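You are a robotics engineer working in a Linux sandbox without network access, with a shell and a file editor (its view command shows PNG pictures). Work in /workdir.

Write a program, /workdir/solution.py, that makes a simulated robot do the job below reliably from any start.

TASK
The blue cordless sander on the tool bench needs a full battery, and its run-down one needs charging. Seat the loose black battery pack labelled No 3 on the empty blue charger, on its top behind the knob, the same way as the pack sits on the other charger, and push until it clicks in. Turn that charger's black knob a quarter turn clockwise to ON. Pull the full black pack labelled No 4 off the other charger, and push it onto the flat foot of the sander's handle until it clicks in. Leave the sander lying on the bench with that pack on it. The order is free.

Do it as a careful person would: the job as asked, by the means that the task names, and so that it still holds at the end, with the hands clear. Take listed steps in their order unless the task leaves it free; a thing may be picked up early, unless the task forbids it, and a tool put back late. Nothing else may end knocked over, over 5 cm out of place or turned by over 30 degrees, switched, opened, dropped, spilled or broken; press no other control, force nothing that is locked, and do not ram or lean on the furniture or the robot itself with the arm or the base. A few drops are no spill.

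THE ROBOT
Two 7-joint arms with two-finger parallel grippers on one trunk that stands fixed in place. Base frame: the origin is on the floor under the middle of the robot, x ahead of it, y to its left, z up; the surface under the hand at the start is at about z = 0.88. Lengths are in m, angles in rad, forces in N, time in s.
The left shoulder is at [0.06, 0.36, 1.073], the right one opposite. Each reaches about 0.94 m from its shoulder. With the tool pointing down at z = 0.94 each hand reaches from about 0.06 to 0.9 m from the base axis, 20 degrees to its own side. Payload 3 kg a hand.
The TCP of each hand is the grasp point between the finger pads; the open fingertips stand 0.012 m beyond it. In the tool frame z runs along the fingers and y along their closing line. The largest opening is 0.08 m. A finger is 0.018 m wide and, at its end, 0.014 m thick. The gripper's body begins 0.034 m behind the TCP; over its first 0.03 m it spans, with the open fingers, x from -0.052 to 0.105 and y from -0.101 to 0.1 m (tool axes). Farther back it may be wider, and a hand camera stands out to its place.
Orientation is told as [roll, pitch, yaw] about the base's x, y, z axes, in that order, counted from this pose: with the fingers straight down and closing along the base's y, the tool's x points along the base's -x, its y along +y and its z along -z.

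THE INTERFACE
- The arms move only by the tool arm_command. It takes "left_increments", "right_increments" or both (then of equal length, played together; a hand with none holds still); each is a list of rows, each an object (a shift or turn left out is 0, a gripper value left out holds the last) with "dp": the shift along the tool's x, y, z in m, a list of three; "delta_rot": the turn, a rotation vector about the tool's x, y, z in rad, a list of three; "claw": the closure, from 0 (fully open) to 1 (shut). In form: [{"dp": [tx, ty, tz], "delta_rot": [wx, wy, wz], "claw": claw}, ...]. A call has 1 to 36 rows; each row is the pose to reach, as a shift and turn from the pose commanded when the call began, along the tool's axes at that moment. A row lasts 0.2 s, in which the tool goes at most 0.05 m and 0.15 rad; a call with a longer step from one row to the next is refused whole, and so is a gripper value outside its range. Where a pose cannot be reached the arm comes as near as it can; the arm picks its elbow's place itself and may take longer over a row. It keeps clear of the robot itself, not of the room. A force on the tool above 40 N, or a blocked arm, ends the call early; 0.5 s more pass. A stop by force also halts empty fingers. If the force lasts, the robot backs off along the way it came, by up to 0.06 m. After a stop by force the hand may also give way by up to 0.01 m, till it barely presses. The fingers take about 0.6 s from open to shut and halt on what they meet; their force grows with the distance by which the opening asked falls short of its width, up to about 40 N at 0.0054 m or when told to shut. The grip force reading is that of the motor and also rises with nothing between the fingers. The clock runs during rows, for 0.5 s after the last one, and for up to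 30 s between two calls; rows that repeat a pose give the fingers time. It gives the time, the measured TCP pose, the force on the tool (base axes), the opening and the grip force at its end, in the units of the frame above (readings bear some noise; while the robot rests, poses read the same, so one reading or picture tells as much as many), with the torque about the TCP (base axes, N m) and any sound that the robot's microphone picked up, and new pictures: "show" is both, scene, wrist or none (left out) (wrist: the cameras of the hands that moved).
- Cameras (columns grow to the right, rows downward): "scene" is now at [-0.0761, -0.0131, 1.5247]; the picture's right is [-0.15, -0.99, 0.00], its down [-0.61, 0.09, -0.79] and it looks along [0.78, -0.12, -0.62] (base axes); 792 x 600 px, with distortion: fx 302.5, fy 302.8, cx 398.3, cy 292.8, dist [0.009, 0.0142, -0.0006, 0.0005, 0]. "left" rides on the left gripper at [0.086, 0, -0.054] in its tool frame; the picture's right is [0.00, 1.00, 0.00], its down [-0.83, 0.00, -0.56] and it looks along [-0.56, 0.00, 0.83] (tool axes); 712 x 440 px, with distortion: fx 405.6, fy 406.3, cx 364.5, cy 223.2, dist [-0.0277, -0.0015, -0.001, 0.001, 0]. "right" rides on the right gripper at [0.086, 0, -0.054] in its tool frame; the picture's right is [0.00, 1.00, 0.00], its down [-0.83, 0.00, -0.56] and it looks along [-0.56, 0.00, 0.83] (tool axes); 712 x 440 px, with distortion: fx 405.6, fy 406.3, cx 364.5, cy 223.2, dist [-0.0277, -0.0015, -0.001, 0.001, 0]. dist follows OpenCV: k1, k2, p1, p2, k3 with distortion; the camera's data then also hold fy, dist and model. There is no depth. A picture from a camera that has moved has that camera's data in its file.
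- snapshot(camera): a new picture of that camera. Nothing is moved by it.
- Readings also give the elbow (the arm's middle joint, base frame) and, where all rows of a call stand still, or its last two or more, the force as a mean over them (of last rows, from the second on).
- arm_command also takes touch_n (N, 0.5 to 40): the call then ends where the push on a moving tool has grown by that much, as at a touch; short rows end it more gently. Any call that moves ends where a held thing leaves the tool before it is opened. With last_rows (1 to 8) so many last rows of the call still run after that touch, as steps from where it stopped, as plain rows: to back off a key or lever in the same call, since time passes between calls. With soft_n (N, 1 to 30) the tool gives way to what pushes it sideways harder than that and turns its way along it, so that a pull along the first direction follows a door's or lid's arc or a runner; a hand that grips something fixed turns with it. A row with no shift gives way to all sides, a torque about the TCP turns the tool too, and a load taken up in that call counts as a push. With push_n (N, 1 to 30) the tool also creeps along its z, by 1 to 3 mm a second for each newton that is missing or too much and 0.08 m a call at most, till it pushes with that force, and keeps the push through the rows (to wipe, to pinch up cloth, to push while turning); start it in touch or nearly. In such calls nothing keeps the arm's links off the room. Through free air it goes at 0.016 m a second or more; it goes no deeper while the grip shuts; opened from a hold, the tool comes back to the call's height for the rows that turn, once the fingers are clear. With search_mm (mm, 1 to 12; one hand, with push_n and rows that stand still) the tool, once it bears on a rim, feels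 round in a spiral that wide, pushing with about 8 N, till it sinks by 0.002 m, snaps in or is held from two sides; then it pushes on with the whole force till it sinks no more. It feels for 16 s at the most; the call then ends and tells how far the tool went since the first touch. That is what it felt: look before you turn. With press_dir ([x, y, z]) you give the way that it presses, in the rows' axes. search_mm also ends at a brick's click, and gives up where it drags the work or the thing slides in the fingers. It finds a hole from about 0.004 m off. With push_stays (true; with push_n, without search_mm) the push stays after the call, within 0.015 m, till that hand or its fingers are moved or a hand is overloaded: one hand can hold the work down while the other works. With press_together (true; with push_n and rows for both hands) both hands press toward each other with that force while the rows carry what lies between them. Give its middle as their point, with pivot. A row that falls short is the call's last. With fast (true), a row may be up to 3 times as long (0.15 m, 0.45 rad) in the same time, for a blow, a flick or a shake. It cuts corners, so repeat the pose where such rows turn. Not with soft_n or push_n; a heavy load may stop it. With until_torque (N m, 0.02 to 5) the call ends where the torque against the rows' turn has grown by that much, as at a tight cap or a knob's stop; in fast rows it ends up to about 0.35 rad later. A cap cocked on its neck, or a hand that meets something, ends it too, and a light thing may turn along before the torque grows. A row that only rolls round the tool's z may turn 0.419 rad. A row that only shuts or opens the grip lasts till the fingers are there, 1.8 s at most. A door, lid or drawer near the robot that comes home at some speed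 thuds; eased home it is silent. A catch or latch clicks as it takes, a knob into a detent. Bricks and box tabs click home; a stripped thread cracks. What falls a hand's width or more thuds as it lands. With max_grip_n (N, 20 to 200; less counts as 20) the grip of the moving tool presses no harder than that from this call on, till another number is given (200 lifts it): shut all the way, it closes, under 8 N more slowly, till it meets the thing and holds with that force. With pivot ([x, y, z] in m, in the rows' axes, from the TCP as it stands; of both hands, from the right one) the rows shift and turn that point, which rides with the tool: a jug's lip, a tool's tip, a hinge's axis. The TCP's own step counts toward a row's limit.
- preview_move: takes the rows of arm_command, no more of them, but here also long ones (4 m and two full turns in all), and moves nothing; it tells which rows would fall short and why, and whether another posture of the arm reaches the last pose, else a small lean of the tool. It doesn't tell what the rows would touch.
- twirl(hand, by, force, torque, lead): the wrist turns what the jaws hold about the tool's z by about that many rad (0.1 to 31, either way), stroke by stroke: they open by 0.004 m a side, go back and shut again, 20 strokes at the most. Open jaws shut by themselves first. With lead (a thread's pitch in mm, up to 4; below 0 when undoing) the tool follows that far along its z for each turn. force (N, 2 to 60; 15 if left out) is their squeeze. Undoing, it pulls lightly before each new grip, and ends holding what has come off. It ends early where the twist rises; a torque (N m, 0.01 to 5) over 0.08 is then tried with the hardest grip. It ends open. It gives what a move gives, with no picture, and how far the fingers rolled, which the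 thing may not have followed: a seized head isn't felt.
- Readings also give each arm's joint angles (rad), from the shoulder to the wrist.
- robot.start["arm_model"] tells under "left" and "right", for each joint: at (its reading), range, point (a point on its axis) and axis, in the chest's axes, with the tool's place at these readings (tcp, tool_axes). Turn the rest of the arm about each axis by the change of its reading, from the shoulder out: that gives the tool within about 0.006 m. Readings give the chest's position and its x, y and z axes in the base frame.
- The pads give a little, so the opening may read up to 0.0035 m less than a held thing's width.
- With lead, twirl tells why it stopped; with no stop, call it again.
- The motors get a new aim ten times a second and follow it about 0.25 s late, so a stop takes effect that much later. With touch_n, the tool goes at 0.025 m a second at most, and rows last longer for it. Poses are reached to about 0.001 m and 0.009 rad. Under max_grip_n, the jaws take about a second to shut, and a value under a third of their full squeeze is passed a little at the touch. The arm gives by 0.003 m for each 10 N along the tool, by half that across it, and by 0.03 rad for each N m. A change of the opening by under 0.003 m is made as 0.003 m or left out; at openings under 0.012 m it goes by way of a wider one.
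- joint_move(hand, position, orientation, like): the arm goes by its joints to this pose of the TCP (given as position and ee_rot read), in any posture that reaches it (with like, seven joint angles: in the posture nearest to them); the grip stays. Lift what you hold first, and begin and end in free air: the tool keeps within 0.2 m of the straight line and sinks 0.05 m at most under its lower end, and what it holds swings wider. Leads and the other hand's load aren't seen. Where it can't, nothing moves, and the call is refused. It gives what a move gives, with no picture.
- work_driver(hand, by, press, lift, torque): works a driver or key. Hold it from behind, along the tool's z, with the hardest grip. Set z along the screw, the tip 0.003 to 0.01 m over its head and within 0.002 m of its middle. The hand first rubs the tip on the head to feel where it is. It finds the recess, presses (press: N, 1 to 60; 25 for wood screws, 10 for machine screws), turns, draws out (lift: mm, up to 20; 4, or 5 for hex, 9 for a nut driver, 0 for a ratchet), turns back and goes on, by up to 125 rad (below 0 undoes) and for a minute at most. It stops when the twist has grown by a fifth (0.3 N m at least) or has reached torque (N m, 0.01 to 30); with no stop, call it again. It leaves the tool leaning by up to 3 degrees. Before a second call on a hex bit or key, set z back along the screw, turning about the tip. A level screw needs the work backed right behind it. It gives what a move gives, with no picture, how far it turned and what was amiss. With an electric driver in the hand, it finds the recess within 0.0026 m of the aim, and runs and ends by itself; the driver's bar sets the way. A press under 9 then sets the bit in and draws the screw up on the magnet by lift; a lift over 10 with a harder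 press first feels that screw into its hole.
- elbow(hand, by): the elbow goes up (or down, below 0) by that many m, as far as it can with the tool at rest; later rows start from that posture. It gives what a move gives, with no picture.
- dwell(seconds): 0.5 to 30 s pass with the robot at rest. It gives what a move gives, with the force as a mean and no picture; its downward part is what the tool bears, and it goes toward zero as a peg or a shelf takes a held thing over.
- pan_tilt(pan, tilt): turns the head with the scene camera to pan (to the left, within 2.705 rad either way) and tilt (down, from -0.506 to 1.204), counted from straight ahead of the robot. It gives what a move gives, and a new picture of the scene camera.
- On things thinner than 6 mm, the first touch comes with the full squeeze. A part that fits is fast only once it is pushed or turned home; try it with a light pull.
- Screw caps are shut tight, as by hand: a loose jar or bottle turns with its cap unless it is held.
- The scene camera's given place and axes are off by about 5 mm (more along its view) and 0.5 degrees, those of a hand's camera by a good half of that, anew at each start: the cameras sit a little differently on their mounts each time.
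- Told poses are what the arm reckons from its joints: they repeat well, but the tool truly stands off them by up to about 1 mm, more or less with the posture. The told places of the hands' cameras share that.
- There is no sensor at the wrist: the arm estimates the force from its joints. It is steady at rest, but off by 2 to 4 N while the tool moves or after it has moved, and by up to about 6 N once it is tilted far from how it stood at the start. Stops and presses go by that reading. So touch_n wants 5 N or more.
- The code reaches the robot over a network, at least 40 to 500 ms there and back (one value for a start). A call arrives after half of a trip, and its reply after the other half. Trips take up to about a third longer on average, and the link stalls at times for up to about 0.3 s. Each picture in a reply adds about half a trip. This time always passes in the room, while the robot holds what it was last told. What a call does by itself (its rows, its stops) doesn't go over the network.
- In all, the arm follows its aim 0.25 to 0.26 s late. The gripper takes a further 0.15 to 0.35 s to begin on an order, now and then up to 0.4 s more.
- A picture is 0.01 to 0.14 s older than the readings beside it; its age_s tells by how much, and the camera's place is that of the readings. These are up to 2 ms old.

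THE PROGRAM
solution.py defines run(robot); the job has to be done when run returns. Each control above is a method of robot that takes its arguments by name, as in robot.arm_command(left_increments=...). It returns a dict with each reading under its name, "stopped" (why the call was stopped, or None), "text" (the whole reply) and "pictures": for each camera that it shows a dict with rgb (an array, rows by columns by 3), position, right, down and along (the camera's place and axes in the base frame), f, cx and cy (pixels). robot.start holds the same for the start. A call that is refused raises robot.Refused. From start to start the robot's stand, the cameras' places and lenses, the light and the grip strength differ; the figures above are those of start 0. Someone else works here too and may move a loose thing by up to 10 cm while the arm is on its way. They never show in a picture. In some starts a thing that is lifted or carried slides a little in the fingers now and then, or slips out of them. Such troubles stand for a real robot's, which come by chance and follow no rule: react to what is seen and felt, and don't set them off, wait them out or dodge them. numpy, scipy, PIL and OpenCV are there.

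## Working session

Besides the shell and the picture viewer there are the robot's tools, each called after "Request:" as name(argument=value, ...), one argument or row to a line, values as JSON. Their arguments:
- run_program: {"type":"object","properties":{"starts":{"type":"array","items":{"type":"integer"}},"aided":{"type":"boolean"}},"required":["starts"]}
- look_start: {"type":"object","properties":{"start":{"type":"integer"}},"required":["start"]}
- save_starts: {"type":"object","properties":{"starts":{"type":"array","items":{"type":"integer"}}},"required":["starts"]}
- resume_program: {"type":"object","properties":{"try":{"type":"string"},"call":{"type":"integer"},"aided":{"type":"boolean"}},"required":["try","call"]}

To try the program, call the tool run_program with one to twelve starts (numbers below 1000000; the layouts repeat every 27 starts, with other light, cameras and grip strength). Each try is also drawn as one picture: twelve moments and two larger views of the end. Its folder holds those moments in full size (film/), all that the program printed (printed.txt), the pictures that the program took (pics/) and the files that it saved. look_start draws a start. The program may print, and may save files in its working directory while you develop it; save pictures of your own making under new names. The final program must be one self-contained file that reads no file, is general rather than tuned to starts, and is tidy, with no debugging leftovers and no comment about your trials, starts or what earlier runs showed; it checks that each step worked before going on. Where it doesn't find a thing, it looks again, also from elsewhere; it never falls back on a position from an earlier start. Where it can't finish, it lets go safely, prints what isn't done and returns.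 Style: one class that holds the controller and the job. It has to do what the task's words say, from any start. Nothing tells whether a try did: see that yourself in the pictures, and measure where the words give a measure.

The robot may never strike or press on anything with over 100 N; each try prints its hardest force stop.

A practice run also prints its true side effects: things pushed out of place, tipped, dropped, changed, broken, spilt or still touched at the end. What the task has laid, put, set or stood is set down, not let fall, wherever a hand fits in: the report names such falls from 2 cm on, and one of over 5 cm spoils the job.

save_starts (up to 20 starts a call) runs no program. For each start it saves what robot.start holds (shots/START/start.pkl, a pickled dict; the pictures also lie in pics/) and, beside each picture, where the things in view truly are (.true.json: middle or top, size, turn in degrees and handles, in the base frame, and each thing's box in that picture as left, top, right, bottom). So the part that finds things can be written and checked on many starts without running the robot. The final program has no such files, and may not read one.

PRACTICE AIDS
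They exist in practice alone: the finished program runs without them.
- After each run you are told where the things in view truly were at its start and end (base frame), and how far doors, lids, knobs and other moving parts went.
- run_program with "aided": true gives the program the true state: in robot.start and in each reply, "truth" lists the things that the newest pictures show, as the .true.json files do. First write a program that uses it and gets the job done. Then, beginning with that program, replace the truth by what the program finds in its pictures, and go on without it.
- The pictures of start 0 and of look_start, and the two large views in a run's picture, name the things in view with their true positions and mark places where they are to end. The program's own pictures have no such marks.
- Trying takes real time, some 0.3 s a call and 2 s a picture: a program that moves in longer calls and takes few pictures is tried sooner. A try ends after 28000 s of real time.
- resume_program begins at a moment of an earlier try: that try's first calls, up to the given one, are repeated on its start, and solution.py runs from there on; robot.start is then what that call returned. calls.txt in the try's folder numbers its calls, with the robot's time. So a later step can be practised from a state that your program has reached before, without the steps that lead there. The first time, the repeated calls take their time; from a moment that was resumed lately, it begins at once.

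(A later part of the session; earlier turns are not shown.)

```bash
cd /workdir && cat dev/p1.py
```

```text
"""Puts the run-down battery pack on charge and the full one on the cordless sander.

Things are found by matching models of their shape and colours to the pictures.
Poses are 4 x 4 matrices. The things' own frames are:
  pack     origin in its middle, x towards the latch, z out of the face with the lamps
  charger  origin on its top under the knob, x towards the back, z up
  sander   origin in the middle of the foot's flat face, x up the handle, y towards the pad
"""

from itertools import product
from types import SimpleNamespace

import cv2
import numpy as np
from numpy.linalg import inv, norm
from scipy.optimize import least_squares
from scipy.spatial.transform import Rotation
from scipy.special import expit

X, Y, Z = np.eye(3)
DEG = np.pi / 180


# ---------------------------------------------------------------- geometry

def pose(position=(0, 0, 0), axes=np.eye(3)):
    frame = np.eye(4)
    frame[:3, :3], frame[:3, 3] = axes, position
    return frame


def shift(x=0, y=0, z=0, rx=0, ry=0, rz=0):
    return pose((x, y, z), Rotation.from_rotvec((rx, ry, rz)).as_matrix())


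def turned(frame, x=0, y=0, z=0, rx=0, ry=0, rz=0):
    """The frame shifted along, and turned on the spot about, the base's axes."""
    return pose(frame[:3, 3] + (x, y, z), shift(0, 0, 0, rx, ry, rz)[:3, :3] @ frame[:3, :3])


def carry(frame, points):
    return np.asarray(points, float) @ frame[:3, :3].T + frame[:3, 3]


def heading(vector):
    return np.arctan2(vector[1], vector[0])


def wrap(angle):
    return (angle + np.pi) % (2 * np.pi) - np.pi


def apart(a, b):
    """The distance and the angle between two poses."""
    return norm(a[:3, 3] - b[:3, 3]), Rotation.from_matrix(a[:3, :3].T @ b[:3, :3]).magnitude()


def near(a, b, distance, angle):
    return bool(np.all(np.less(apart(a, b), (distance, angle))))


def tool_pose(position, roll=0, pitch=0, yaw=0):
    return pose(position, Rotation.from_euler("xyz", (roll, pitch, yaw)).as_matrix() * (-1, 1, -1))


def tool_angles(tool):
    return Rotation.from_matrix(tool[:3, :3] * (-1, 1, -1)).as_euler("xyz")


def grid(xs, ys, zs):
    return np.array(list(product(xs, ys, zs)), float)


def filled(boxes, spacing=0.018):
    """Points that fill boxes given by their low and high corners."""
    return np.vstack([grid(*(np.linspace(a, b, int((b - a) / spacing) + 2) for a, b in zip(*box)))
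                      for box in boxes])


def bevelled(middle, half, bevel):
    """The corners of a box with bevelled edges."""
    signs = grid(*[(-1, 1)] * 3)
    return np.vstack([signs * (np.array(half) - bevel * (1 - axis)) for axis in np.eye(3)]) + middle


def patch(middle, half, normal, paint="light"):
    """A flat rectangle as a shape: corners, the way it faces, and the paint that it stands out by."""
    return np.unique(grid(*[(-1, 1)] * 3) * half, axis=0) + middle, normal, paint


# ---------------------------------------------------------------- the things

BENCH_HEIGHT = 0.88

PACK_HALF = np.array([0.055, 0.036, 0.030])
PACK_CORNERS = bevelled((0, 0, 0), PACK_HALF, 0.0072)
PACK_BOXES = [(-PACK_HALF, PACK_HALF)]
PACK_POINTS = filled(PACK_BOXES)
PACK_PRINTS = [  # middle, half size, normal, the share of it that is bright, has sharp edges
    ((-0.020, 0, 0.0302), (0.020, 0.010, 0), Z, 0.8, True),
    ((0.0398, 0, 0.0304), (0.0033, 0.006, 0), Z, 1.0, True),
    ((0.0308, 0, 0.0304), (0.0033, 0.006, 0), Z, 1.0, True),
    ((0.0173, 0, 0.0304), (0.008, 0.006, 0), Z, 0.5, False),
    ((0, -0.0362, 0), (0.025, 0, 0.012), -Y, 0.8, True),
    ((0, 0.036, 0.001), (0.020, 0, 0.008), Y, 0.4, False),
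    ((0.0555, 0, -0.009), (0, 0.025, 0.009), X, 1.0, True),
]
PACK_OUTLINE = [(PACK_CORNERS, None, "black")]
PACK_SHAPES = PACK_OUTLINE + [patch(*item[:3]) for item in PACK_PRINTS if item[4]]
PACK_FLIPS = [np.diag(d + (1.0,)) for d in ((1, 1, 1), (1, -1, -1), (-1, 1, -1), (-1, -1, 1))]
UPRIGHT = shift(z=PACK_HALF[2])
ON_SIDE = shift(z=PACK_HALF[1], rx=-90 * DEG)
ON_END = shift(z=PACK_HALF[0], ry=-90 * DEG)

CHARGER_HEIGHT = 0.05
CHARGER_BOXES = [((-0.040, -0.040, -0.05), (0.140, 0.110, 0)),
                 ((-0.025, -0.053, -0.05), (0.110, 0.123, -0.042)),
                 ((-0.015, -0.015, 0), (0.015, 0.015, 0.031)),
                 ((-0.014, 0.051, 0), (0.004, 0.099, 0.009))]
CHARGER_PLATE = [patch((0, 0, 0), (0.03, 0.03, 0), Z)]
CHARGER_SEAT = shift(0.09, 0.035, PACK_HALF[2], rz=90 * DEG)
CHARGER_MARKS = [  # points, their paint, weight
    (np.vstack([grid((-0.022, 0.022), (-0.023, 0.023), [0]), grid([-0.023], (-0.01, 0.01), [0])]), "white", 0.4),
    (np.vstack([grid((-0.03, 0.02, 0.04), (0.042, 0.075, 0.1), [0]), grid((0.04, 0.08, 0.125), (-0.03, 0.1), [0])]),
     "blue", 0.4),
    (np.vstack([grid([-0.06], (-0.03, 0.035, 0.1), [-0.05]), grid((0.0, 0.05, 0.1), (-0.065, 0.135), [-0.02])]),
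     "wood", 0.2),
]
CHARGING_LAMP = np.array([-0.005, 0.09, 0.005])
KNOB_TOP = 0.03
KNOB_ON = -45 * DEG

SANDER_BOXES = [((0, -0.044, -0.036), (0.016, 0.044, 0.036)),
                ((0.016, -0.030, -0.025), (0.034, 0.026, 0.025)),
                ((0.034, -0.022, -0.016), (0.130, 0.018, 0.016)),
                ((0.088, 0.018, -0.010), (0.130, 0.037, 0.010)),
                ((0.126, -0.060, -0.036), (0.202, 0.140, 0.036)),
                ((0.038, 0.076, -0.028), (0.130, 0.132, 0.028)),
                ((0.104, 0.140, -0.036), (0.224, 0.156, 0.036))]
SANDER_POINTS = filled(SANDER_BOXES)
SANDER_FOOT = [(bevelled((0.008, 0, 0.028), (0.008, 0.044, 0.008), 0.003), None, "blue")]
SANDER_STRIPE = [patch((0.077, -0.002, 0.0163), (0.043, 0.0055, 0), Z, "blue")]
SANDER_MARKS = [
    (grid((0.148, 0.164, 0.18), (0.01, 0.04, 0.07, 0.1), [0.02]), "blue", 0.25),
    (grid([0.008], (-0.033, -0.015, 0.015, 0.033), (0.005, 0.025)), "blue", 0.2),
    (np.vstack([grid((0.15, 0.175), (-0.02, -0.04), [0.015]), grid((0.055, 0.08, 0.105), (0.092, 0.115), [0.015]),
                grid((0.06, 0.085, 0.11), (-0.015, 0.011), [0.008])]), "black", 0.35),
    (np.vstack([grid([-0.025], (-0.03, 0.03), [-0.03]), grid((0.05, 0.1), [-0.055], [-0.01]),
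                grid([0.225], (0.0, 0.08), [0.01]), grid([0.01], (0.07, 0.12), [-0.02])]), "wood", 0.2),
]
SANDER_SEAT = pose((-PACK_HALF[2], 0, 0), np.column_stack([Y, -Z, -X]))
SANDER_HEIGHT = 0.036
HANDLE_GRASP = tool_pose((0.059, -0.002, 0.008), yaw=180 * DEG)
HANDLE_WIDTH = 0.04

FULL_OPENING = 0.08
HAND_BOXES = [((-0.052, -0.101, -0.10), (0.040, 0.101, -0.034)),
              ((0.040, -0.035, -0.08), (0.105, 0.035, -0.034))]
HAND_POINTS = np.vstack([filled(HAND_BOXES), filled([((-0.06, -0.06, -0.26), (0.06, 0.06, -0.12))], 0.04)])
CAMERA_PLACE = np.array([0.086, 0, -0.054])
CAMERA_AXIS = np.array([-0.56, 0, 0.83])


def finger_points(opening, side):
    inner = opening / 2
    points = filled([((-0.009, inner, -0.01), (0.009, inner + 0.015, 0.012)),
                     ((-0.011, inner + 0.004, -0.034), (0.011, inner + 0.027, -0.012))], 0.012)
    return points * (1, side, 1)


def gripper_points(opening=FULL_OPENING):
    return np.vstack([HAND_POINTS, finger_points(opening, 1), finger_points(opening, -1)])


def pack_grasps():
    """The tool's poses in the pack's frame: square on a face, or slanted over an edge."""
    grasps = []
    for closing, step in product((Y, -Y, Z, -Z), range(8)):
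        approach = X * np.cos(step * 45 * DEG) + np.cross(closing, X) * np.sin(step * 45 * DEG)
        reach = PACK_CORNERS @ approach
        entry = PACK_CORNERS[reach < reach.min() + 1e-6].mean(0)
        axes = np.column_stack([np.cross(closing, approach), closing, approach])
        for offset in (0, -0.032, 0.032) if step % 4 == 2 else (0,):
            grasps.append(SimpleNamespace(
                tool=pose(entry + 0.029 * approach + offset * X, axes), width=2 * abs(closing @ PACK_HALF),
                central=step % 4 == 2 and offset == 0, cost=2.0 * bool(offset)))
    return grasps


GRASPS = pack_grasps()


# ---------------------------------------------------------------- pictures

def make_view(picture, cast=(0, 0)):
    """An undistorted picture with its camera's pose and a map, from 0 to 1, for each paint."""
    lens = np.array([[picture["f"], 0, picture["cx"]], [0, picture.get("fy", picture["f"]), picture["cy"]], [0, 0, 1]])
    rgb = cv2.undistort(np.asarray(picture["rgb"], np.float32), lens, np.asarray(picture.get("dist", [0] * 5), float))
    red, green, blue = np.log(cv2.GaussianBlur(rgb, (0, 0), 0.9) + 6).transpose(2, 0, 1)
    light = (red + green + blue) / 3
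    warm = red - blue - float(cast[0])
    grey = expit((0.22 - abs(warm)) / 0.05)
    black = grey * expit((np.log(np.float32(120)) - light) / 0.12)
    paints = {"light": light / 1.2, "warm": warm, "red": red, "black": black, "coloured": 1 - black,
              "blue": expit((-warm - 0.2) / 0.06), "wood": expit((warm - 0.25) / 0.06), "grey": grey,
              "white": expit((0.33 - abs(warm)) / 0.05) * expit((light - np.log(np.float32(125))) / 0.1)}
    axes = Rotation.from_matrix(np.column_stack([picture["right"], picture["down"], picture["along"]]))
    shown = cv2.erode((rgb.sum(2) > 0).astype(np.float32), np.ones((7, 7)), borderValue=0)
    return SimpleNamespace(lens=lens, camera=pose(picture["position"], axes.as_matrix()), paints=paints, shown=shown)


def pixels(view, local):
    """Where points, given in the camera's frame, lie in the picture."""
    return local[..., :2] / np.maximum(local[..., 2:], 0.005) * view.lens[[0, 1], [0, 1]] + view.lens[:2, 2]


def lookup(image, places):
    flat = places.reshape(-1, places.shape[-2], 2).astype(np.float32)
    return cv2.remap(image, flat, None, cv2.INTER_LINEAR).reshape(places.shape[:-1])


def paint_at(view, paint, points):
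    """The paint at points of the base frame; 0 where they aren't shown."""
    places = pixels(view, carry(inv(view.camera), points))
    return lookup(view.paints[paint], places) * lookup(view.shown, places)


def hide(view, points):
    """Leaves out the part of the picture that a convex body covers."""
    places = np.clip(pixels(view, carry(inv(view.camera), points)), -5000, 5000)
    hull = cv2.convexHull(places.astype(np.int32))
    cv2.fillConvexPoly(view.shown, hull, 0)
    cv2.polylines(view.shown, [hull], True, 0, 9)


def match(views, marks, frame, offsets):
    """How well the marks fit the views, from 0 to 1, for the frame moved by each offset."""
    return sum(weight * paint_at(view, paint, offsets[:, None] + carry(frame, points)).mean(1)
               for view in views for points, paint, weight in marks) / len(views)


def distinct(found, distance, count):
    """The best scored poses that lie at least this far apart."""
    kept = []
    for score, frame in sorted(found, key=lambda item: -item[0]):
        if len(kept) < count and all(norm(frame[:3, 3] - other[:3, 3]) > distance for _, other in kept):
            kept.append((score, frame))
    return kept


def search(views, marks, middle, span, step, yaws, count=1):
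    """Tries a level thing at all places within span of middle; gives the best as (score, pose)."""
    offsets = grid(*(np.arange(-s, s + step / 2, step) for s in span), [0])
    found = []
    for yaw in yaws:
        frame = shift(*middle, rz=yaw)
        scores = match(views, marks, frame, offsets)
        found += [(scores[i], turned(frame, *offsets[i])) for i in np.argsort(-scores)[:20 * count]]
    return distinct(found, 0.1, count)


def find_edges(view, shapes, seen, reach):
    """Looks for the shapes' edges within reach of where they should be.

    seen is the thing's pose in the camera's frame. A row of the result holds a point of an edge, the edge's
    normal in the picture, where along it the edge was found, the size of a pixel there, and a weight.
    """
    rows = [np.zeros((0, 8))]
    for corners, normal, paint in shapes:
        local = carry(seen, corners)
        middle = local.mean(0)
        if local[:, 2].min() < 0.005 or normal is not None and seen[:3, :3] @ normal @ middle > -0.25 * norm(middle):
            continue
        places = pixels(view, local)
        ring = cv2.convexHull(places.astype(np.float32), returnPoints=False)[:, 0]
        points, normals = [], []
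        for i, j in zip(ring, np.roll(ring, -1)):
            along = places[j] - places[i]
            count = min(int(norm(along) / 6), 20)
            for part in (np.arange(count) + 0.5) / max(count, 1) * 0.9 + 0.05:
                points.append(corners[i] + part * (corners[j] - corners[i]))
                normals.append(np.array([along[1], -along[0]]) / norm(along))
        if not points:
            continue
        local = carry(seen, points)
        shown = lookup(view.shown, pixels(view, local)) > 0.9
        if not shown.any():
            continue
        points, normals, local = np.array(points)[shown], np.array(normals)[shown], local[shown]
        places, size = pixels(view, local), local[:, 2] / view.lens[0, 0]
        limit = np.clip(reach / size, 2, 90)[:, None]
        steps = np.arange(-int(limit.max()) - 4, int(limit.max()) + 5)
        lines = places[:, None] + steps[:, None] * normals[:, None]
        profile = lookup(view.paints[paint], lines)
        fall = profile[:, :-4] + profile[:, 1:-3] - profile[:, 3:-1] - profile[:, 4:]
        fall, steps = fall * lookup(view.shown, lines)[:, 2:-2], steps[2:-2]
        best = np.argmax(fall * np.exp(-0.5 * (steps / limit) ** 2) * (abs(steps) <= limit), 1).clip(1, len(steps) - 2)
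        before, peak, after = (fall[np.arange(len(best)), best + k] for k in (-1, 0, 1))
        found = steps[best] + np.clip(0.5 * (before - after) / np.minimum(before - 2 * peak + after, -1e-6), -1, 1)
        rows.append(np.column_stack([points, normals, np.sum(places * normals, 1) + found, size,
                                     np.clip(peak / 0.6, 0, 1) ** 2]))
    return np.vstack(rows)


def edge_misses(view, edges, seen):
    return (np.sum(pixels(view, carry(seen, edges[:, :3])) * edges[:, 3:5], 1) - edges[:, 5]) * edges[:, 6]


def fit_edges(views, shapes, seen, spread, reach):
    """Fits unknowns of the given spreads so that the shapes' edges fall on those in the views.

    seen(unknowns, view) is the thing's pose in the camera's frame. Gives the unknowns, and the share of the
    edges that were met.
    """
    spread = np.array(spread, float)
    scaled = np.zeros(len(spread))

    def misses(values):
        return np.concatenate([edge_misses(v, e, seen(values * spread, v)) for v, e in zip(views, edges)])

    def cost(values):
        miss = misses(values) / (0.3 * within)
        return np.concatenate([np.sign(miss) * np.sqrt(weights * np.log1p(miss ** 2)), 0.5 * values])

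    for within in np.geomspace(reach, 0.0015, 5):
        edges = [find_edges(v, shapes, seen(scaled * spread, v), within) for v in views]
        weights = np.concatenate([e[:, 7] for e in edges])
        if len(weights) < 12:
            return scaled * spread, 0.0
        scaled = least_squares(cost, scaled, max_nfev=8).x
    return scaled * spread, float(np.mean((abs(misses(scaled)) < 0.001) & (weights > 0.25)))


def fit_level(views, shapes, frame, reach=0.008):
    """The pose of a thing that rests near frame, and the share of its edges that were met."""
    def place(v):
        return turned(frame, *v[:3], rz=v[3])

    values, met = fit_edges(views, shapes, lambda v, view: inv(view.camera) @ place(v), (0.02, 0.02, 0.001, 0.2), reach)
    return place(values), met


def print_mismatch(views, frame):
    """How far the bright prints of a pack at this pose differ from what the views show, from 0 to 1."""
    total, count = 0.0, 1e-6
    for view, axis, sign in product(views, range(3), (-1, 1)):
        normal = sign * np.eye(3)[axis]
        sight = view.camera[:3, 3] - carry(frame, normal * PACK_HALF)
        facing = frame[:3, :3] @ normal @ sight / norm(sight)
        if facing < 0.2:
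            continue
        points = grid(*([sign * half] if i == axis else np.arange(0.01 - half, half - 0.009, 0.002)
                        for i, half in enumerate(PACK_HALF)))
        light = paint_at(view, "light", carry(frame, points))
        points, light = points[light > 1], light[light > 1]
        if len(points) < 50:
            continue
        bright = expit((light - np.percentile(light, 25) - 0.4) / 0.06)
        expected = sum(share * np.all(abs(points - middle) < np.add(half, 0.001 * abs(face)), 1)
                       for middle, half, face, share, _ in PACK_PRINTS)
        total += facing * np.sum((bright - expected) ** 2)
        count += facing * len(points)
    return total / count if count > 1 else 1.0


def outline_marks(view, frame):
    """Marks just inside and just outside the outline that a pack at this pose has in the view."""
    places = pixels(view, carry(inv(view.camera) @ frame, PACK_CORNERS))
    ring = PACK_CORNERS[cv2.convexHull(places.astype(np.float32), returnPoints=False)[:, 0]]
    ring = np.vstack([ring, ring[0]])
    length = np.concatenate([[0], np.cumsum(norm(np.diff(ring, axis=0), axis=1))])
    rim = np.column_stack([np.interp(np.linspace(0, length[-1], 24, endpoint=False), length, c) for c in ring.T])
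    return [(np.vstack([rim * 0.85, rim[::2] * 0.5]), "grey", 0.25), (rim * 0.85, "black", 0.35),
            (rim * 1.2, "coloured", 0.4)]


def search_pack(views, middles, count):
    """Tries the pack's outline in each of its rests around points of what it may rest on."""
    offsets = grid(*[np.arange(-0.035, 0.04, 0.01)] * 2, [0])
    found = {}
    for middle in middles:
        if max(paint_at(view, "black", middle + offsets + 0.035 * Z).mean() for view in views) < 0.2:
            continue
        for (kind, rest), yaw in product(enumerate((UPRIGHT, ON_SIDE, ON_END)), np.arange(0, 180, 15) * DEG):
            frame = shift(*middle, rz=yaw) @ rest
            scores = sum(match([view], outline_marks(view, frame), frame, offsets) for view in views) / len(views)
            found.setdefault(kind, []).append((scores.max(), turned(frame, *offsets[scores.argmax()])))
    return sorted((item for items in found.values() for item in distinct(items, 0.025, count)),
                  key=lambda item: -item[0])


def fit_pack(views, rough):
    """The pose of a pack whose outline is near rough, turned so that its prints agree, and a score."""
    frame, _ = fit_level(views, PACK_OUTLINE, rough, 0.012)
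    frame = min((frame @ flip for flip in PACK_FLIPS), key=lambda flipped: print_mismatch(views, flipped))
    frame, met = fit_level(views, PACK_SHAPES, frame, 0.004)
    return met - 2 * print_mismatch(views, frame), frame
```

```bash
cd /workdir && for f in dev/base.py dev/e3.py dev/e4.py dev/e5.py dev/e6.py dev/e7.py dev/t2.py dev/t1.py dev/util.py dev/show.sh dev/mont.py; do echo "#### $f"; cat $f; done; nproc; free -g
```

```text
#### dev/base.py
import numpy as np, cv2, json
from scipy.spatial.transform import Rotation as Rot
R0=np.diag([-1.,1.,-1.])
def rpy(r=0,p=0,y=0): return Rot.from_euler('xyz',[r,p,y]).as_matrix()@R0
D=np.radians
class B:
    def __init__(s,robot):
        s.robot=robot; s.r=robot.start
    def pose(s,h): return np.array(s.r[h+'_position']),rpy(*s.r[h+'_ee_rot'])
    def rows(s,h,p=None,R=None,claw=None,v=0.04,w=0.13,hold=0):
        p0,Ra=s.pose(h)
        dp=np.zeros(3) if p is None else Ra.T@(np.array(p)-p0)
        dr=np.zeros(3) if R is None else Rot.from_matrix(Ra.T@R).as_rotvec()
        n=int(min(36-hold,max(1,np.ceil(np.linalg.norm(dp)/v),np.ceil(np.linalg.norm(dr)/w))))
        rows=[{'dp':(dp*(i+1)/n).tolist(),'delta_rot':(dr*(i+1)/n).tolist()} for i in range(n)]
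        rows+= [dict(rows[-1]) for _ in range(hold)]
        if claw is not None:
            for r in rows: r['claw']=float(claw)
        return rows
    def move(s,h,p=None,R=None,claw=None,v=0.04,w=0.13,hold=0,tag='',**kw):
        s.r=s.robot.arm_command(**{h+'_increments':s.rows(h,p,R,claw,v,w,hold)},**kw)
        s.log(h,tag,p)
        return s.r
    def log(s,h,tag='',p=None):
        r=s.r
        known=('time_s','left_','right_','chest','head')
        extra=[l for l in r['text'].split('\n') if not l.startswith(known)]
        print(tag,h,'t',r['time_s'],'aim',None if p is None else np.round(p,4).tolist(),'p',r[h+'_position'],r[h+'_ee_rot'],'F',r[h+'_force'],'T',r[h+'_ft_torque'],'op',r[h+'_opening'],r[h+'_gripper_force'],'q',r[h+'_joint angles'],'STOP',r['stopped'],extra)
    def view(s,h,pt,dist,R):
        cam=np.array(pt)-dist*(R@np.array([-0.56,0,0.83]))
        return s.move(h,cam-R@np.array([0.086,0,-0.054]),R,show='wrist',tag='view')
    def truth(s,flt=('pack','sander','switch')):
        for t in s.r.get('truth',[]):
            if any(f in t['name'] for f in flt): print('    TRUTH',{k:v for k,v in t.items() if k not in('box','boxes')})
#### dev/e3.py
def frame(L,H):
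    L=np.array(L,float);H=np.array(H,float); return np.stack([L,np.cross(H,L),H],1)
def hd(a): return np.array([np.cos(D(a)),np.sin(D(a)),0])
UP=np.array([0,0,1.])
def transfer(b,h,c0,F0,g,R,c1,F1,lift):
    c0=np.array(c0);c1=np.array(c1)
    p=c0+F0@g
    b.move(h,p-0.07*R[:,2]+0.03*UP,R,claw=0,tag='pre')
    b.move(h,p-0.06*R[:,2],R,v=0.02,show='wrist')
    b.move(h,p,R,v=0.01,show='wrist',tag='in')
    b.move(h,claw=1,tag='grip')
    b.move(h,p+lift*UP,R,v=0.015,hold=2,show='wrist',tag='lift'); b.truth(['pack'])
    R1=F1@F0.T@R; p1=c1+F1@g
    b.move(h,p1+0.025*UP,R1,v=0.02,w=0.1,hold=2,show='both',tag='turned'); b.truth(['pack'])
    b.move(h,p1-0.004*UP,R1,v=0.005,touch_n=7,tag='down')
    b.move(h,claw=0,tag='open')
    b.move(h,p1-0.07*R1[:,2],R1,v=0.02,show='wrist',tag='out'); b.truth(['pack'])
    b.move(h,p1-0.07*R1[:,2]+0.08*UP,R1)
def run(robot):
    b=B(robot); h='right'
    R=rpy(0,0,D(45))
    b.move(h,[0.54,-0.065,0.99],R,claw=0.5,v=0.02)
    b.move(h,[0.54,-0.065,0.961],R,v=0.01,show='wrist')
    b.move(h,claw=1,tag='grip',show='wrist')
    b.move(h,None,rpy(0,0,D(-50)),w=0.08,until_torque=0.8,tag='turn',show='wrist'); b.truth(['right battery charger sw'])
    b.move(h,claw=0.5,tag='open')
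    b.move(h,[0.54,-0.065,1.08],None,show='wrist'); b.truth(['right battery charger sw'])
    b.move(h,[0.45,-0.4,1.2],rpy(),claw=0)
    h='left'; R=rpy(0,0,D(-90))
    b.move(h,[0.63,0.23,1.06],R)
    b.move(h,[0.63,0.23,1.02],R,v=0.02)
    b.move(h,[0.63,0.23,0.965],R,v=0.01)
    b.move(h,claw=1,tag='grip')
    for k in range(12):
        b.r=robot.arm_command(left_increments=[{'dp':[0,0,-0.003]}]*3); b.log(h,'pull')
        if b.r['left_position'][2]>0.973: break
    b.move(h,[0.63,0.23,1.02],R,v=0.02,show='wrist')
    R=rpy(0,0,D(-180))
    b.move(h,[0.38,0.1,1.02],R,v=0.02)
    b.move(h,[0.38,0.1,0.93],R,v=0.02)
    b.move(h,[0.38,0.1,0.91],R,v=0.005,touch_n=7,tag='down')
    b.move(h,claw=0)
    b.move(h,[0.38,0.1,1.05],R,show='both'); b.truth(['pack'])
    b.move(h,[0.38,0.1,1.05],rpy(0,0,D(-60)))
    transfer(b,h,[0.38,0.1,0.91],frame(hd(0),UP),np.array([0.032,0,0.007]),rpy(0,D(45),0),[0.38,0.0,0.935],frame(UP,hd(90)),0.07)
    transfer(b,h,[0.38,0.0,0.935],frame(UP,hd(90)),np.array([0.033,-0.013,0]),rpy(0,D(-45),0),[0.37,-0.15,0.916],frame(hd(0),hd(90)),0.04)
#### dev/e4.py
def run(robot):
    b=B(robot)
    b.move('left',[0.4,0.15,1.15],rpy(0,0,D(-60)))
    h='right'; R=rpy(0,0,D(179.9))
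    b.move(h,[0.476,-0.442,1.1],rpy(0,0,D(90)))
    b.move(h,[0.476,-0.442,1.02],R,claw=0.2,show='wrist')
    b.move(h,[0.476,-0.442,0.98],R,v=0.02)
    b.move(h,[0.476,-0.442,0.923],R,v=0.01,show='wrist')
    b.move(h,claw=1,tag='grip',show='wrist'); b.truth(['sander'])
    b.move(h,[0.476,-0.442,0.928],R,v=0.002,hold=2,tag='lift',show='wrist'); b.truth(['sander'])
    b.move(h,[0.42,-0.38,0.928],rpy(0,0,D(135)),v=0.01,w=0.06,hold=2,tag='drag',show='both'); b.truth(['sander'])
    b.move(h,[0.37,-0.29,0.928],rpy(0,0,D(90)),v=0.01,w=0.06,hold=2,tag='drag',show='both'); b.truth(['sander'])
    b.move(h,[0.37,-0.25,0.928],rpy(0,0,D(90)),v=0.01,w=0.06,hold=2,tag='drag',show='both'); b.truth(['sander'])
    b.move(h,[0.37,-0.25,0.923],rpy(0,0,D(90)),v=0.01,w=0.06,hold=2,tag='drag',show='both'); b.truth(['sander'])
    b.view('left',[0.37,-0.17,0.95],0.2,rpy(0,D(-10),D(-90))); b.truth(['sander','pack'])
#### dev/e5.py
def run(robot):
    b=B(robot)
    # foot face is at y=-0.194, pack bottom at -0.181
    b.r=robot.arm_command(right_increments=[{'dp':[0,0,-0.004]}]*2); b.log('right')
    b.move('right',[0.37,-0.24,0.928],rpy(0,0,D(90)),v=0.003,hold=1); b.truth(['sander','pack'])
    h='left'; R=rpy(0,D(-20),D(-90))
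    b.move(h,[0.37,-0.07,1.0],R,claw=0.5,show='wrist')
    b.move(h,[0.37,-0.09,0.925],R,v=0.02,show='wrist')
    b.move(h,[0.37,-0.125,0.925],R,v=0.003,touch_n=10,show='wrist',tag='touch'); b.truth(['sander','pack'])
    d=(R.T@np.array([0,-0.002,0])).tolist()
    for k in range(16):
        b.r=robot.arm_command(left_increments=[{'dp':d}]*2); b.log(h,'push'); print('   right',b.r['right_position'],b.r['right_force'])
        if b.r['stopped'] or 'heard' in b.r['text']: break
    b.r=robot.snapshot(camera='left'); b.truth(['sander','pack'])
    b.move(h,[0.37,-0.06,0.94],R,v=0.02,show='both'); b.truth(['sander','pack'])
#### dev/e6.py
def run(robot):
    b=B(robot)
    T={t['name']:t for t in robot.start['truth']}
    y=T['right battery charger']['centre'][1]
    for h,yy in (('right',y),('left',y+0.26)):
        s=1 if h=='right' else -1
        k=np.array([0.54,yy-0.035,0.93])
        for yaw,pitch,d,off in ((0,20,0.30,[0.03,0.1,0]),(-50,0,0.2,[0,0,0]),(30,30,0.17,[0,0,0]),(110,0,0.22,[0,-0.04*s,0]),(45,0,0.27,[0.03,-0.08,0])):
            b.view(h,k+off,d,rpy(0,D(pitch),D(s*yaw)))
        b.move(h,[0.42,-s*0.3+y*0,1.25],rpy())
    h='right'
    b.view(h,[0.5,y-0.39,0.92],0.36,rpy(0,D(25),0))
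    b.view(h,[0.47,y-0.41,0.92],0.22,rpy(0,0,D(90)))
    b.view(h,[0.47,y-0.41,0.92],0.22,rpy(0,0,D(175)))
    b.view(h,[0.47,y-0.41,0.92],0.22,rpy(0,0,D(90)))
    c=[0.42,y-0.14,0.91]
    for yaw,pitch,d in ((170,0,0.2),(90,0,0.2),(0,0,0.2),(0,34,0.2),(-80,0,0.2),(0,-25,0.2)):
        b.view(h,c,d,rpy(0,D(pitch),D(yaw))); b.truth(['pack','cordless sander'])
    if robot.start['left_position'][0]!=0.4476: return
    b.move(h,[0.42,-0.17,1.02],rpy(),show='wrist')
    b.move(h,[0.42,-0.17,0.96],rpy(),v=0.02,show='wrist')
    b.move(h,[0.42,-0.17,0.915],rpy(),v=0.01,show='wrist')
    b.move(h,claw=1,show='wrist',tag='grip')
    b.move(h,[0.42,-0.17,1.1],rpy(),v=0.02,show='wrist')
    b.move(h,[0.45,-0.12,1.12],rpy(0,D(-70),D(90)),show='wrist')
    b.view('left',[0.45,-0.11,1.12],0.22,rpy(0,D(-30),D(-90)))
    b.view('left',[0.45,-0.11,1.12],0.22,rpy(0,D(-50),D(-60)))
#### dev/e7.py
def run(robot):
    b=B(robot); h='right'
    out=[]
    import io,contextlib
    def tr(): 
        r=robot.snapshot(camera='right')
        return [t['centre'] for t in r['truth'] if t['name']=='battery pack' and t['centre'][1]<0.1]
    with contextlib.redirect_stdout(io.StringIO()):
      for name,offs in (('x',[(d,0,0) for d in(7,6,5,4,3,2,1)]),('y',[(0,d,0) for d in(-7,-6,-5,-4,-3,-2,-1)])):
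        for dx,dy,a in offs:
            R=rpy(0,0,D(-88)); p=np.array([0.63+dx/1e3,-0.03+dy/1e3,0.975])
            b.move(h,p+[0,0,0.01],R,v=0.01); b.move(h,p,R,v=0.01); b.move(h,p,R,v=0.01)
            b.move(h,p-[0,0,0.03],R,v=0.002,touch_n=6)
            p1=b.r[h+'_position']; snap='snap' in b.r['text']; t1=tr()
            b.r=robot.arm_command(right_increments=[{'dp':[0,0,0.002*(i+1)]} for i in range(7)]+[{'dp':[0,0,0.014]}]*2)
            snap|='snap' in b.r['text']
            out.append((dx,dy,snap,p1,t1,b.r[h+'_position'],b.r[h+'_force']))
            b.r=robot.arm_command(right_increments=[{'dp':[0,0,-0.002*(i+1)]} for i in range(18 if snap else 8)])
            if snap:
                out.append(('pop' in b.r['text'],b.r['stopped']))
                break
    for o in out: print(o)
#### dev/t2.py
import sys,time; sys.path.insert(0,'dev')
from util import loadpic,glob,pickle
from p1 import *
np.set_printoptions(suppress=True,precision=1,linewidth=200)
cal=pickle.load(open('data/cal.pkl','rb'))
def err(a,b): return np.r_[(a[:3,3]-b[:3,3])*1e3,apart(a,b)[1]/DEG]
if 'scene' in sys.argv:
 for s in range(14):
    dy=[0,0.1,0.05][s%3]; t=time.time()
    v=make_view(loadpic(f'shots/{s}/pics/000_scene.png'))
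    ch=search([v],CHARGER_MARKS,(0.58,0,0.93),(0.3,0.65),0.01,np.arange(-180,180,15)*DEG,3); t1=time.time()-t
    cast=np.median(np.concatenate([paint_at(v,'warm',carry(f,CHARGER_MARKS[0][0])) for _,f in ch[:2]]))
    v=make_view(loadpic(f'shots/{s}/pics/000_scene.png'),(cast,0))
    sa=search([v],SANDER_MARKS,(0.55,0,0.916),(0.3,0.7),0.01,np.arange(-180,180,15)*DEG,2); t=time.time()
    pk=distinct(search_pack([v],grid(np.arange(0.3,0.86,0.08),np.arange(-0.68,0.7,0.08),[0.88]),4),0.06,3)
    f=lambda L:[(round(float(a),2),int(b[0,3]*1e3),int((b[1,3]-dy)*1e3),int(heading(b[:3,0])/DEG)) for a,b in L]
    print(s,'%.1f %.1f cast %.2f'%(t1,time.time()-t,cast),f(ch),f(sa),f(pk))
else:
 for s in (0,1,2,7,9,11):
    dy=[0,0.1,0.05][s%3]
    fs=sorted(glob.glob(f'data/s{s}/*_right.png'))
    cs=[np.median(paint_at(make_view(loadpic(f)),'warm',carry(shift(0.54,dy-0.065,0.93),CHARGER_MARKS[0][0]))) for f in fs[1:6]]
    def V(i):
        v=make_view(loadpic(fs[i]),(np.median(cs),0)); tool=v.camera@inv(pose(CAMERA_PLACE,np.column_stack([Y,[-0.827,0,-0.562],[-0.562,0,0.827]])))
        v.camera=v.camera@shift(*cal[s,'right'])
        for k in(1,-1): hide(v,carry(tool,finger_points(0.08,k)))
        return v
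    print(s,np.round(np.array(cs)*100))
    for i in (6,7,8):
        v=V(i); sc,f=search([v],SANDER_MARKS,(0.44,dy-0.42,0.916),(0.13,0.13),0.008,np.arange(-175,180,10)*DEG)[0]
        g,m=fit_level([v],SANDER_FOOT+SANDER_STRIPE,f,0.012); T=shift(0.416,dy-0.44,0.916)
        print('   sander %.2f'%sc,err(f,T),err(g,T),'%.2f'%m)
    T=shift(0.42,dy-0.17,0.9097,rz=np.pi)
    for i in (10,11,13,14):
        v=V(i); t=time.time(); c=search_pack([v],grid(np.arange(0.31,0.6,0.08),dy+np.arange(-0.3,0,0.08),[0.88]),2)
        r=sorted([fit_pack([v],f) for _,f in c[:4]],key=lambda a:-a[0])
        print('   pack',np.array([a for a,_ in c])*100,err(r[0][1],T),np.array([a for a,_ in r])*100,np.array([print_mismatch([v],r[0][1]@f) for f in PACK_FLIPS])*100,'%.1f'%(time.time()-t))
#### dev/t1.py
import sys; sys.path.insert(0,'dev')
from util import loadpic,glob,pickle
from v0 import *
np.set_printoptions(suppress=True,precision=2,linewidth=200)
PLATE=[(*rect((0,0,0),(0.03,0,0),(0,0.03,0)),'light')]
cal={}
for s in (0,1,2,7,9,11):
  for h in('right','left'):
    y=[-0.03,0.07,0.02][s%3]+(0.26 if h=='left' else 0)-0.035
    V=[make_view(loadpic(f)) for f in sorted(glob.glob(f'data/s{s}/*_{h}.png'))[1:6]]
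    T=flat(0.54,y,0.93,0)
    x,q=fit(V,PLATE,lambda x,v: inv(v.cam@step(x[4:]))@T@flat(*x[:4]),[0.01,0.01,0.01,0.05]+[0.003]*3+[0.006]*3,[0.008,0.004,0.002,0.0015])
    print(s,h,'plate',x[:4]*1e3,'cam',x[4:]*1e3,q); cal[s,h]=x[4:]
pickle.dump(cal,open('data/cal.pkl','wb'))
#### dev/util.py
import json,pickle,glob
import numpy as np, cv2
from PIL import Image
def loadpic(path):
    d=json.load(open(path[:-4]+'.json'))
    d={k:(np.array(v) if isinstance(v,list) else v) for k,v in d.items()}
    d['rgb']=np.array(Image.open(path).convert('RGB'))
    return d
def project(c,P):
    P=np.asarray(P,float)-c['position']
    z=P@c['along']; x=P@c['right']/z; y=P@c['down']/z
    k1,k2,p1,p2,k3=c.get('dist',np.zeros(5))
    r2=x*x+y*y; g=1+r2*(k1+r2*(k2+r2*k3))
    xd=x*g+2*p1*x*y+p2*(r2+2*x*x); yd=y*g+p1*(r2+2*y*y)+2*p2*x*y
    return np.stack([c['f']*xd+c['cx'],c.get('fy',c['f'])*yd+c['cy']],-1)
def ortho(c,z,x0,x1,y0,y1,res):
    X,Y=np.meshgrid(np.arange(x1,x0,-res),np.arange(y1,y0,-res),indexing='ij')
    uv=project(c,np.stack([X,Y,np.full_like(X,z)],-1)).astype(np.float32)
    return cv2.remap(c['rgb'],uv[...,0],uv[...,1],cv2.INTER_CUBIC)
def grid(c,z,x0,x1,y0,y1,res,step=0.01):
    im=ortho(c,z,x0,x1,y0,y1,res)
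    im=(255*(im/255.)**0.7).astype(np.uint8)
    ov=im.copy()
    for x in np.arange(np.ceil(x0/step)*step,x1,step):
        r=int(round((x1-x)/res)); cv2.line(ov,(0,r),(im.shape[1],r),(255,255,255),1)
    for y in np.arange(np.ceil(y0/step)*step,y1,step):
        q=int(round((y1-y)/res)); cv2.line(ov,(q,0),(q,im.shape[0]),(255,255,255),1)
    im=cv2.addWeighted(im,0.8,ov,0.2,0)
    for x in np.arange(np.ceil(x0/step/2)*step*2,x1,2*step):
        cv2.putText(im,'%.2f'%x,(0,int(round((x1-x)/res))+4),0,0.4,(255,0,0),1)
    for y in np.arange(np.ceil(y0/step/2)*step*2,y1,2*step):
        cv2.putText(im,'%.2f'%y,(int(round((y1-y)/res))-18,10),0,0.4,(255,0,0),1)
    return im
#### dev/show.sh
sed -E -e 's/"(right|left) joints allow[^"]*"//' -e "s/'size': [^]]*], //" -e "s/'handles.*'now'/now/" -e 's/STOP None//' -e 's/aim None //' -e 's/, /,/g' $1/printed.txt | cut -c1-${2:-330}
#### dev/mont.py
import sys
from PIL import Image
out=sys.argv[1]; cols=int(sys.argv[2]); sc=float(sys.argv[3]); fs=sys.argv[4:]
ims=[Image.open(f).convert('RGB') for f in fs]
ims=[i.resize((int(i.width*sc),int(i.height*sc)),Image.LANCZOS) for i in ims]
w=max(i.width for i in ims);h=max(i.height for i in ims)
W=Image.new('RGB',(w*cols,h*((len(ims)+cols-1)//cols)))
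for k,i in enumerate(ims): W.paste(i,((k%cols)*w,(k//cols)*h))
W.save(out)
2
               total        used        free      shared  buff/cache   available
Mem:               3           0           3           0           0           3
Swap:              0           0           0
```

View /workdir/start0/pics/000_scene.png

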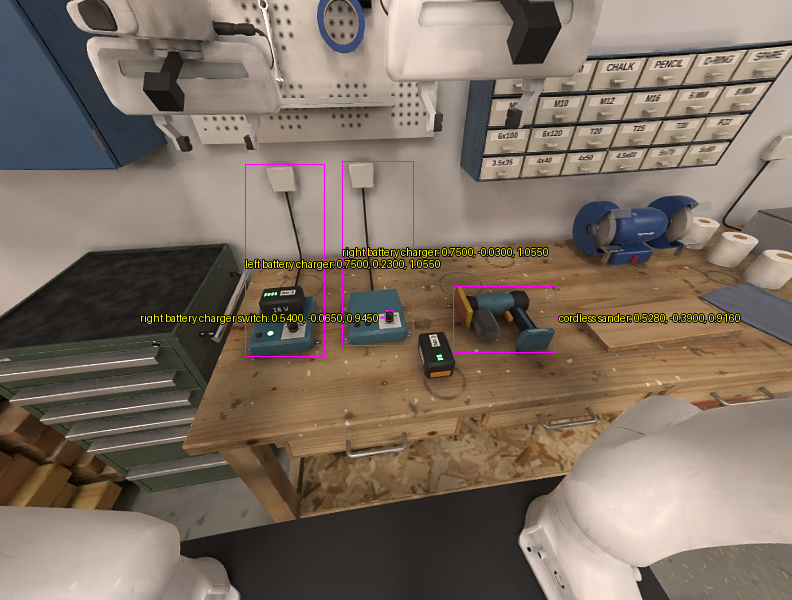

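```bash
cd /workdir && cat shots/0/pics/*scene*.true.json | python3 -c "
import json,sys
d=json.load(sys.stdin)
for t in (d if isinstance(d,list) else d.get('things',d)): print(t)
"; ls shots/0 shots/0/pics; ls runs/009_start0; python3 -c "
import pickle
s=pickle.load(open('shots/0/start.pkl','rb'))
print(s.keys()); print(s['arm_model']); print(s['text'])
"
```

```text
{'name': 'right battery charger', 'centre': [0.75, -0.03, 1.055], 'size': [0.2, 0.5, 0.35], 'yaw': -90.0, 'tilt': 0, 'foot_top_z': [0.88, 1.23], 'box': [342, 161, 413, 345]}
{'name': 'right battery charger switch', 'centre': [0.54, -0.065, 0.945], 'handles': [[0.54, -0.065, 0.952]], 'moves': 'turns', 'axis': [0.0, 0.0, -1.0], 'pivot': [0.54, -0.065, 0.93], 'now': 0.0, 'shut_open': [0.0, 90.0], 'box': [385, 310, 393, 323]}
{'name': 'left battery charger', 'centre': [0.75, 0.23, 1.055], 'size': [0.2, 0.5, 0.35], 'yaw': -90.0, 'tilt': 0, 'foot_top_z': [0.88, 1.23], 'box': [245, 164, 324, 356]}
{'name': 'cordless sander', 'centre': [0.528, -0.39, 0.916], 'size': [0.212, 0.072, 0.224], 'yaw': -90.0, 'tilt': 90, 'foot_top_z': [0.88, 0.952], 'handles': [[0.485, -0.442, 0.916]], 'box': [453, 286, 555, 352]}
shots/0:
pics
start.pkl

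shots/0/pics:
000_left.json
000_left.png
000_left.true.json
000_right.json
000_right.png
000_right.true.json
000_scene.json
000_scene.png
000_scene.true.json
calls.txt
film
film.png
pics
printed.txt
solution.py
dict_keys(['stopped', 'text', 'time_s', 'left_position', 'left_ee_rot', 'left_force', 'left_ft_torque', 'left_opening', 'left_gripper_force', 'left_joint angles', 'left_elbow', 'right_position', 'right_ee_rot', 'right_force', 'right_ft_torque', 'right_opening', 'right_gripper_force', 'right_joint angles', 'right_elbow', 'chest position', 'chest axes', 'head pan, tilt', 'pictures', 'arm_model'])
{'left': {'at': [0.22864, -0.21712, 0.14957, 1.39015, 0.03491, 1.96611, 0.38851], 'range': [[-2.86234, 2.86234], [-1.72788, 1.72788], [-2.86234, 2.86234], [0.10472, 3.03687], [-2.86234, 2.86234], [-0.57596, 3.12414], [-3.64774, 2.07694]], 'point': [[0.06, 0.36, 0.0], [0.06, 0.36, 0.0], [-0.0063, 0.3754, 0.3086], [0.0685, 0.3454, 0.3262], [0.366, 0.2206, 0.5501], [0.366, 0.2206, 0.5501], [0.4475, 0.1873, 0.4431]], 'axis': [[0.0, 0.0, -1.0], [0.2266, 0.974, 0.0], [0.2099, -0.0488, -0.9765], [0.3659, 0.9301, 0.0321], [-0.8542, 0.3493, -0.3851], [0.3785, 0.9256, 0.0], [0.0, 0.0, 1.0]], 'slides': [False, False, False, False, False, False, False], 'tcp': [0.4475, 0.1873, 0.3431], 'tool_axes': [[-1.0, -0.0002, 0.0], [-0.0002, 1.0, 0.0], [0.0, 0.0, -1.0]]}, 'right': {'at': [0.4564, -0.41364, 0.15307, 1.42262, 0.07295, 2.12599, 0.63547], 'range': [[-2.86234, 2.86234], [-1.72788, 1.72788], [-2.86234, 2.86234], [0.10472, 3.03687], [-2.86234, 2.86234], [-0.57596, 3.12414], [-3.64774, 2.07694]], 'point': [[0.06, -0.36, 0.0], [0.06, -0.36, 0.0], [-0.054, -0.416, 0.2894], [0.0075, -0.3718, 0.3221], [0.2315, -0.1993, 0.5948], [0.2315, -0.1993, 0.5948], [0.3024, -0.147, 0.4879]], 'axis': [[0.0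, 0.0, 1.0], [-0.4407, 0.8977, 0.0], [-0.3608, -0.1771, 0.9157], [-0.5609, 0.8256, -0.0613], [0.6838, 0.5037, 0.528], [-0.5934, 0.8049, 0.0006], [0.0005, 0.0012, -1.0]], 'slides': [False, False, False, False, False, False, False], 'tcp': [0.3025, -0.1469, 0.3879], 'tool_axes': [[-1.0, 0.0001, -0.0005], [0.0001, 1.0, 0.0012], [0.0005, 0.0012, -1.0]]}}
time_s: 0.0
left_position: [0.4476, 0.1874, 1.4162]
left_ee_rot: [0.0, 0.0, 0.0]
left_force: [0.0, 0.0, 0.0]
left_ft_torque: [0.0, 0.0, 0.0]
left_opening: 0.0799
left_gripper_force: 0.0
left_joint angles: [0.229, -0.216, 0.15, 1.389, 0.035, 1.965, 0.389]
left_elbow: [0.068, 0.345, 1.3991]
right_position: [0.3023, -0.1469, 1.4608]
right_ee_rot: [0.002, 0.0, 0.0]
right_force: [0.0, 0.0, 0.0]
right_ft_torque: [0.0, 0.0, 0.0]
right_opening: 0.0799
right_gripper_force: 0.2
right_joint angles: [0.456, -0.414, 0.154, 1.422, 0.073, 2.126, 0.635]
right_elbow: [0.0071, -0.372, 1.3949]
chest position: [-0.0, 0.0001, 1.0731]
chest axes: [[1.0, 0.0, 0.0], [0.0, 1.0, 0.0], [0.0, 0.0, 1.0]]
head pan, tilt: [-0.148, 0.667]
```

```bash
cd /workdir && python3 -c "
import pickle
for i in range(14):
    s=pickle.load(open(f'shots/{i}/start.pkl','rb'))
    print(i,s['left_position'],s['left_ee_rot'],s['right_position'],s['right_ee_rot'],s['head pan, tilt'],s['left_opening'])
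"; ls data/s0 | grep png | tr '\n' ' '; python3 dev/mont.py pics/m.png 3 0.6 $(ls data/s0/*_right.png | sed -n '3,4p;6p') $(ls data/s0/*_right.png | sed -n '17,22p')
```

```text
0 [0.4476, 0.1874, 1.4162] [0.0, 0.0, 0.0] [0.3023, -0.1469, 1.4608] [0.002, 0.0, 0.0] [-0.148, 0.667] 0.0799
1 [0.4184, 0.245, 1.4084] [0.0, 0.0, 0.0] [0.3954, -0.1103, 1.3957] [0.0, 0.002, 0.0] [0.04, 0.653] 0.0801
2 [0.3192, 0.1041, 1.465] [0.0, 0.0, 0.0] [0.4563, -0.164, 1.3872] [0.0, 0.0, 0.002] [-0.072, 0.583] 0.08
3 [0.3747, 0.1676, 1.4311] [0.0, 0.002, 0.0] [0.4862, -0.2397, 1.3782] [0.0, 0.0, 0.0] [-0.019, 0.665] 0.08
4 [0.406, 0.2658, 1.4314] [0.0, 0.0, 0.0] [0.4712, -0.1155, 1.3775] [0.0, 0.0, 0.0] [0.014, 0.675] 0.0801
5 [0.4907, 0.2083, 1.3858] [0.0, 0.0, 0.0] [0.3865, -0.1385, 1.4138] [0.0, 0.002, -0.002] [0.042, 0.674] 0.08
6 [0.4447, 0.1942, 1.4199] [0.0, 0.0, 0.0] [0.3797, -0.1565, 1.4396] [0.0, 0.0, -0.002] [-0.098, 0.721] 0.08
7 [0.4341, 0.2162, 1.4248] [0.0, 0.0, 0.0] [0.4008, -0.0906, 1.3841] [0.0, 0.0, 0.0] [0.059, 0.661] 0.08
8 [0.3143, 0.119, 1.4564] [0.0, 0.0, 0.0] [0.4525, -0.1744, 1.3926] [0.0, 0.0, -0.002] [-0.051, 0.581] 0.08
9 [0.4724, 0.1113, 1.3404] [0.0, 0.0, 0.0] [0.3464, -0.2202, 1.4667] [0.0, 0.0, 0.0] [-0.08, 0.487] 0.08
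10 [0.5106, 0.2724, 1.3679] [0.0, 0.0, 0.0] [0.3196, -0.1035, 1.4404] [0.0, 0.0, 0.0] [0.08, 0.586] 0.08
11 [0.4246, 0.2353, 1.4368] [0.0, 0.0, 0.0] [0.3856, -0.1388, 1.4234] [0.001, -0.001, 0.0] [-0.058, 0.67] 0.08
12 [0.3209, 0.1002, 1.464] [-0.002, 0.0, 0.002] [0.3801, -0.1538, 1.4256] [0.0, 0.0, 0.0] [-0.061, 0.665] 0.0801
13 [0.3674, 0.183, 1.4458] [0.0, 0.0, 0.0] [0.4506, -0.1804, 1.375] [0.0, 0.0, 0.0] [0.002, 0.565] 0.08
000_left.png 000_right.png 000_scene.png 001_right.png 002_right.png 004_right.png 005_right.png 007_right.png 010_left.png 011_left.png 013_left.png 014_left.png 016_left.png 019_right.png 020_right.png 022_right.png 023_right.png 025_right.png 026_right.png 028_right.png 029_right.png 031_right.png 032_right.png 034_right.png 035_right.png 036_right.png 038_right.png 039_right.png 041_right.png 042_left.png 044_left.png 
```

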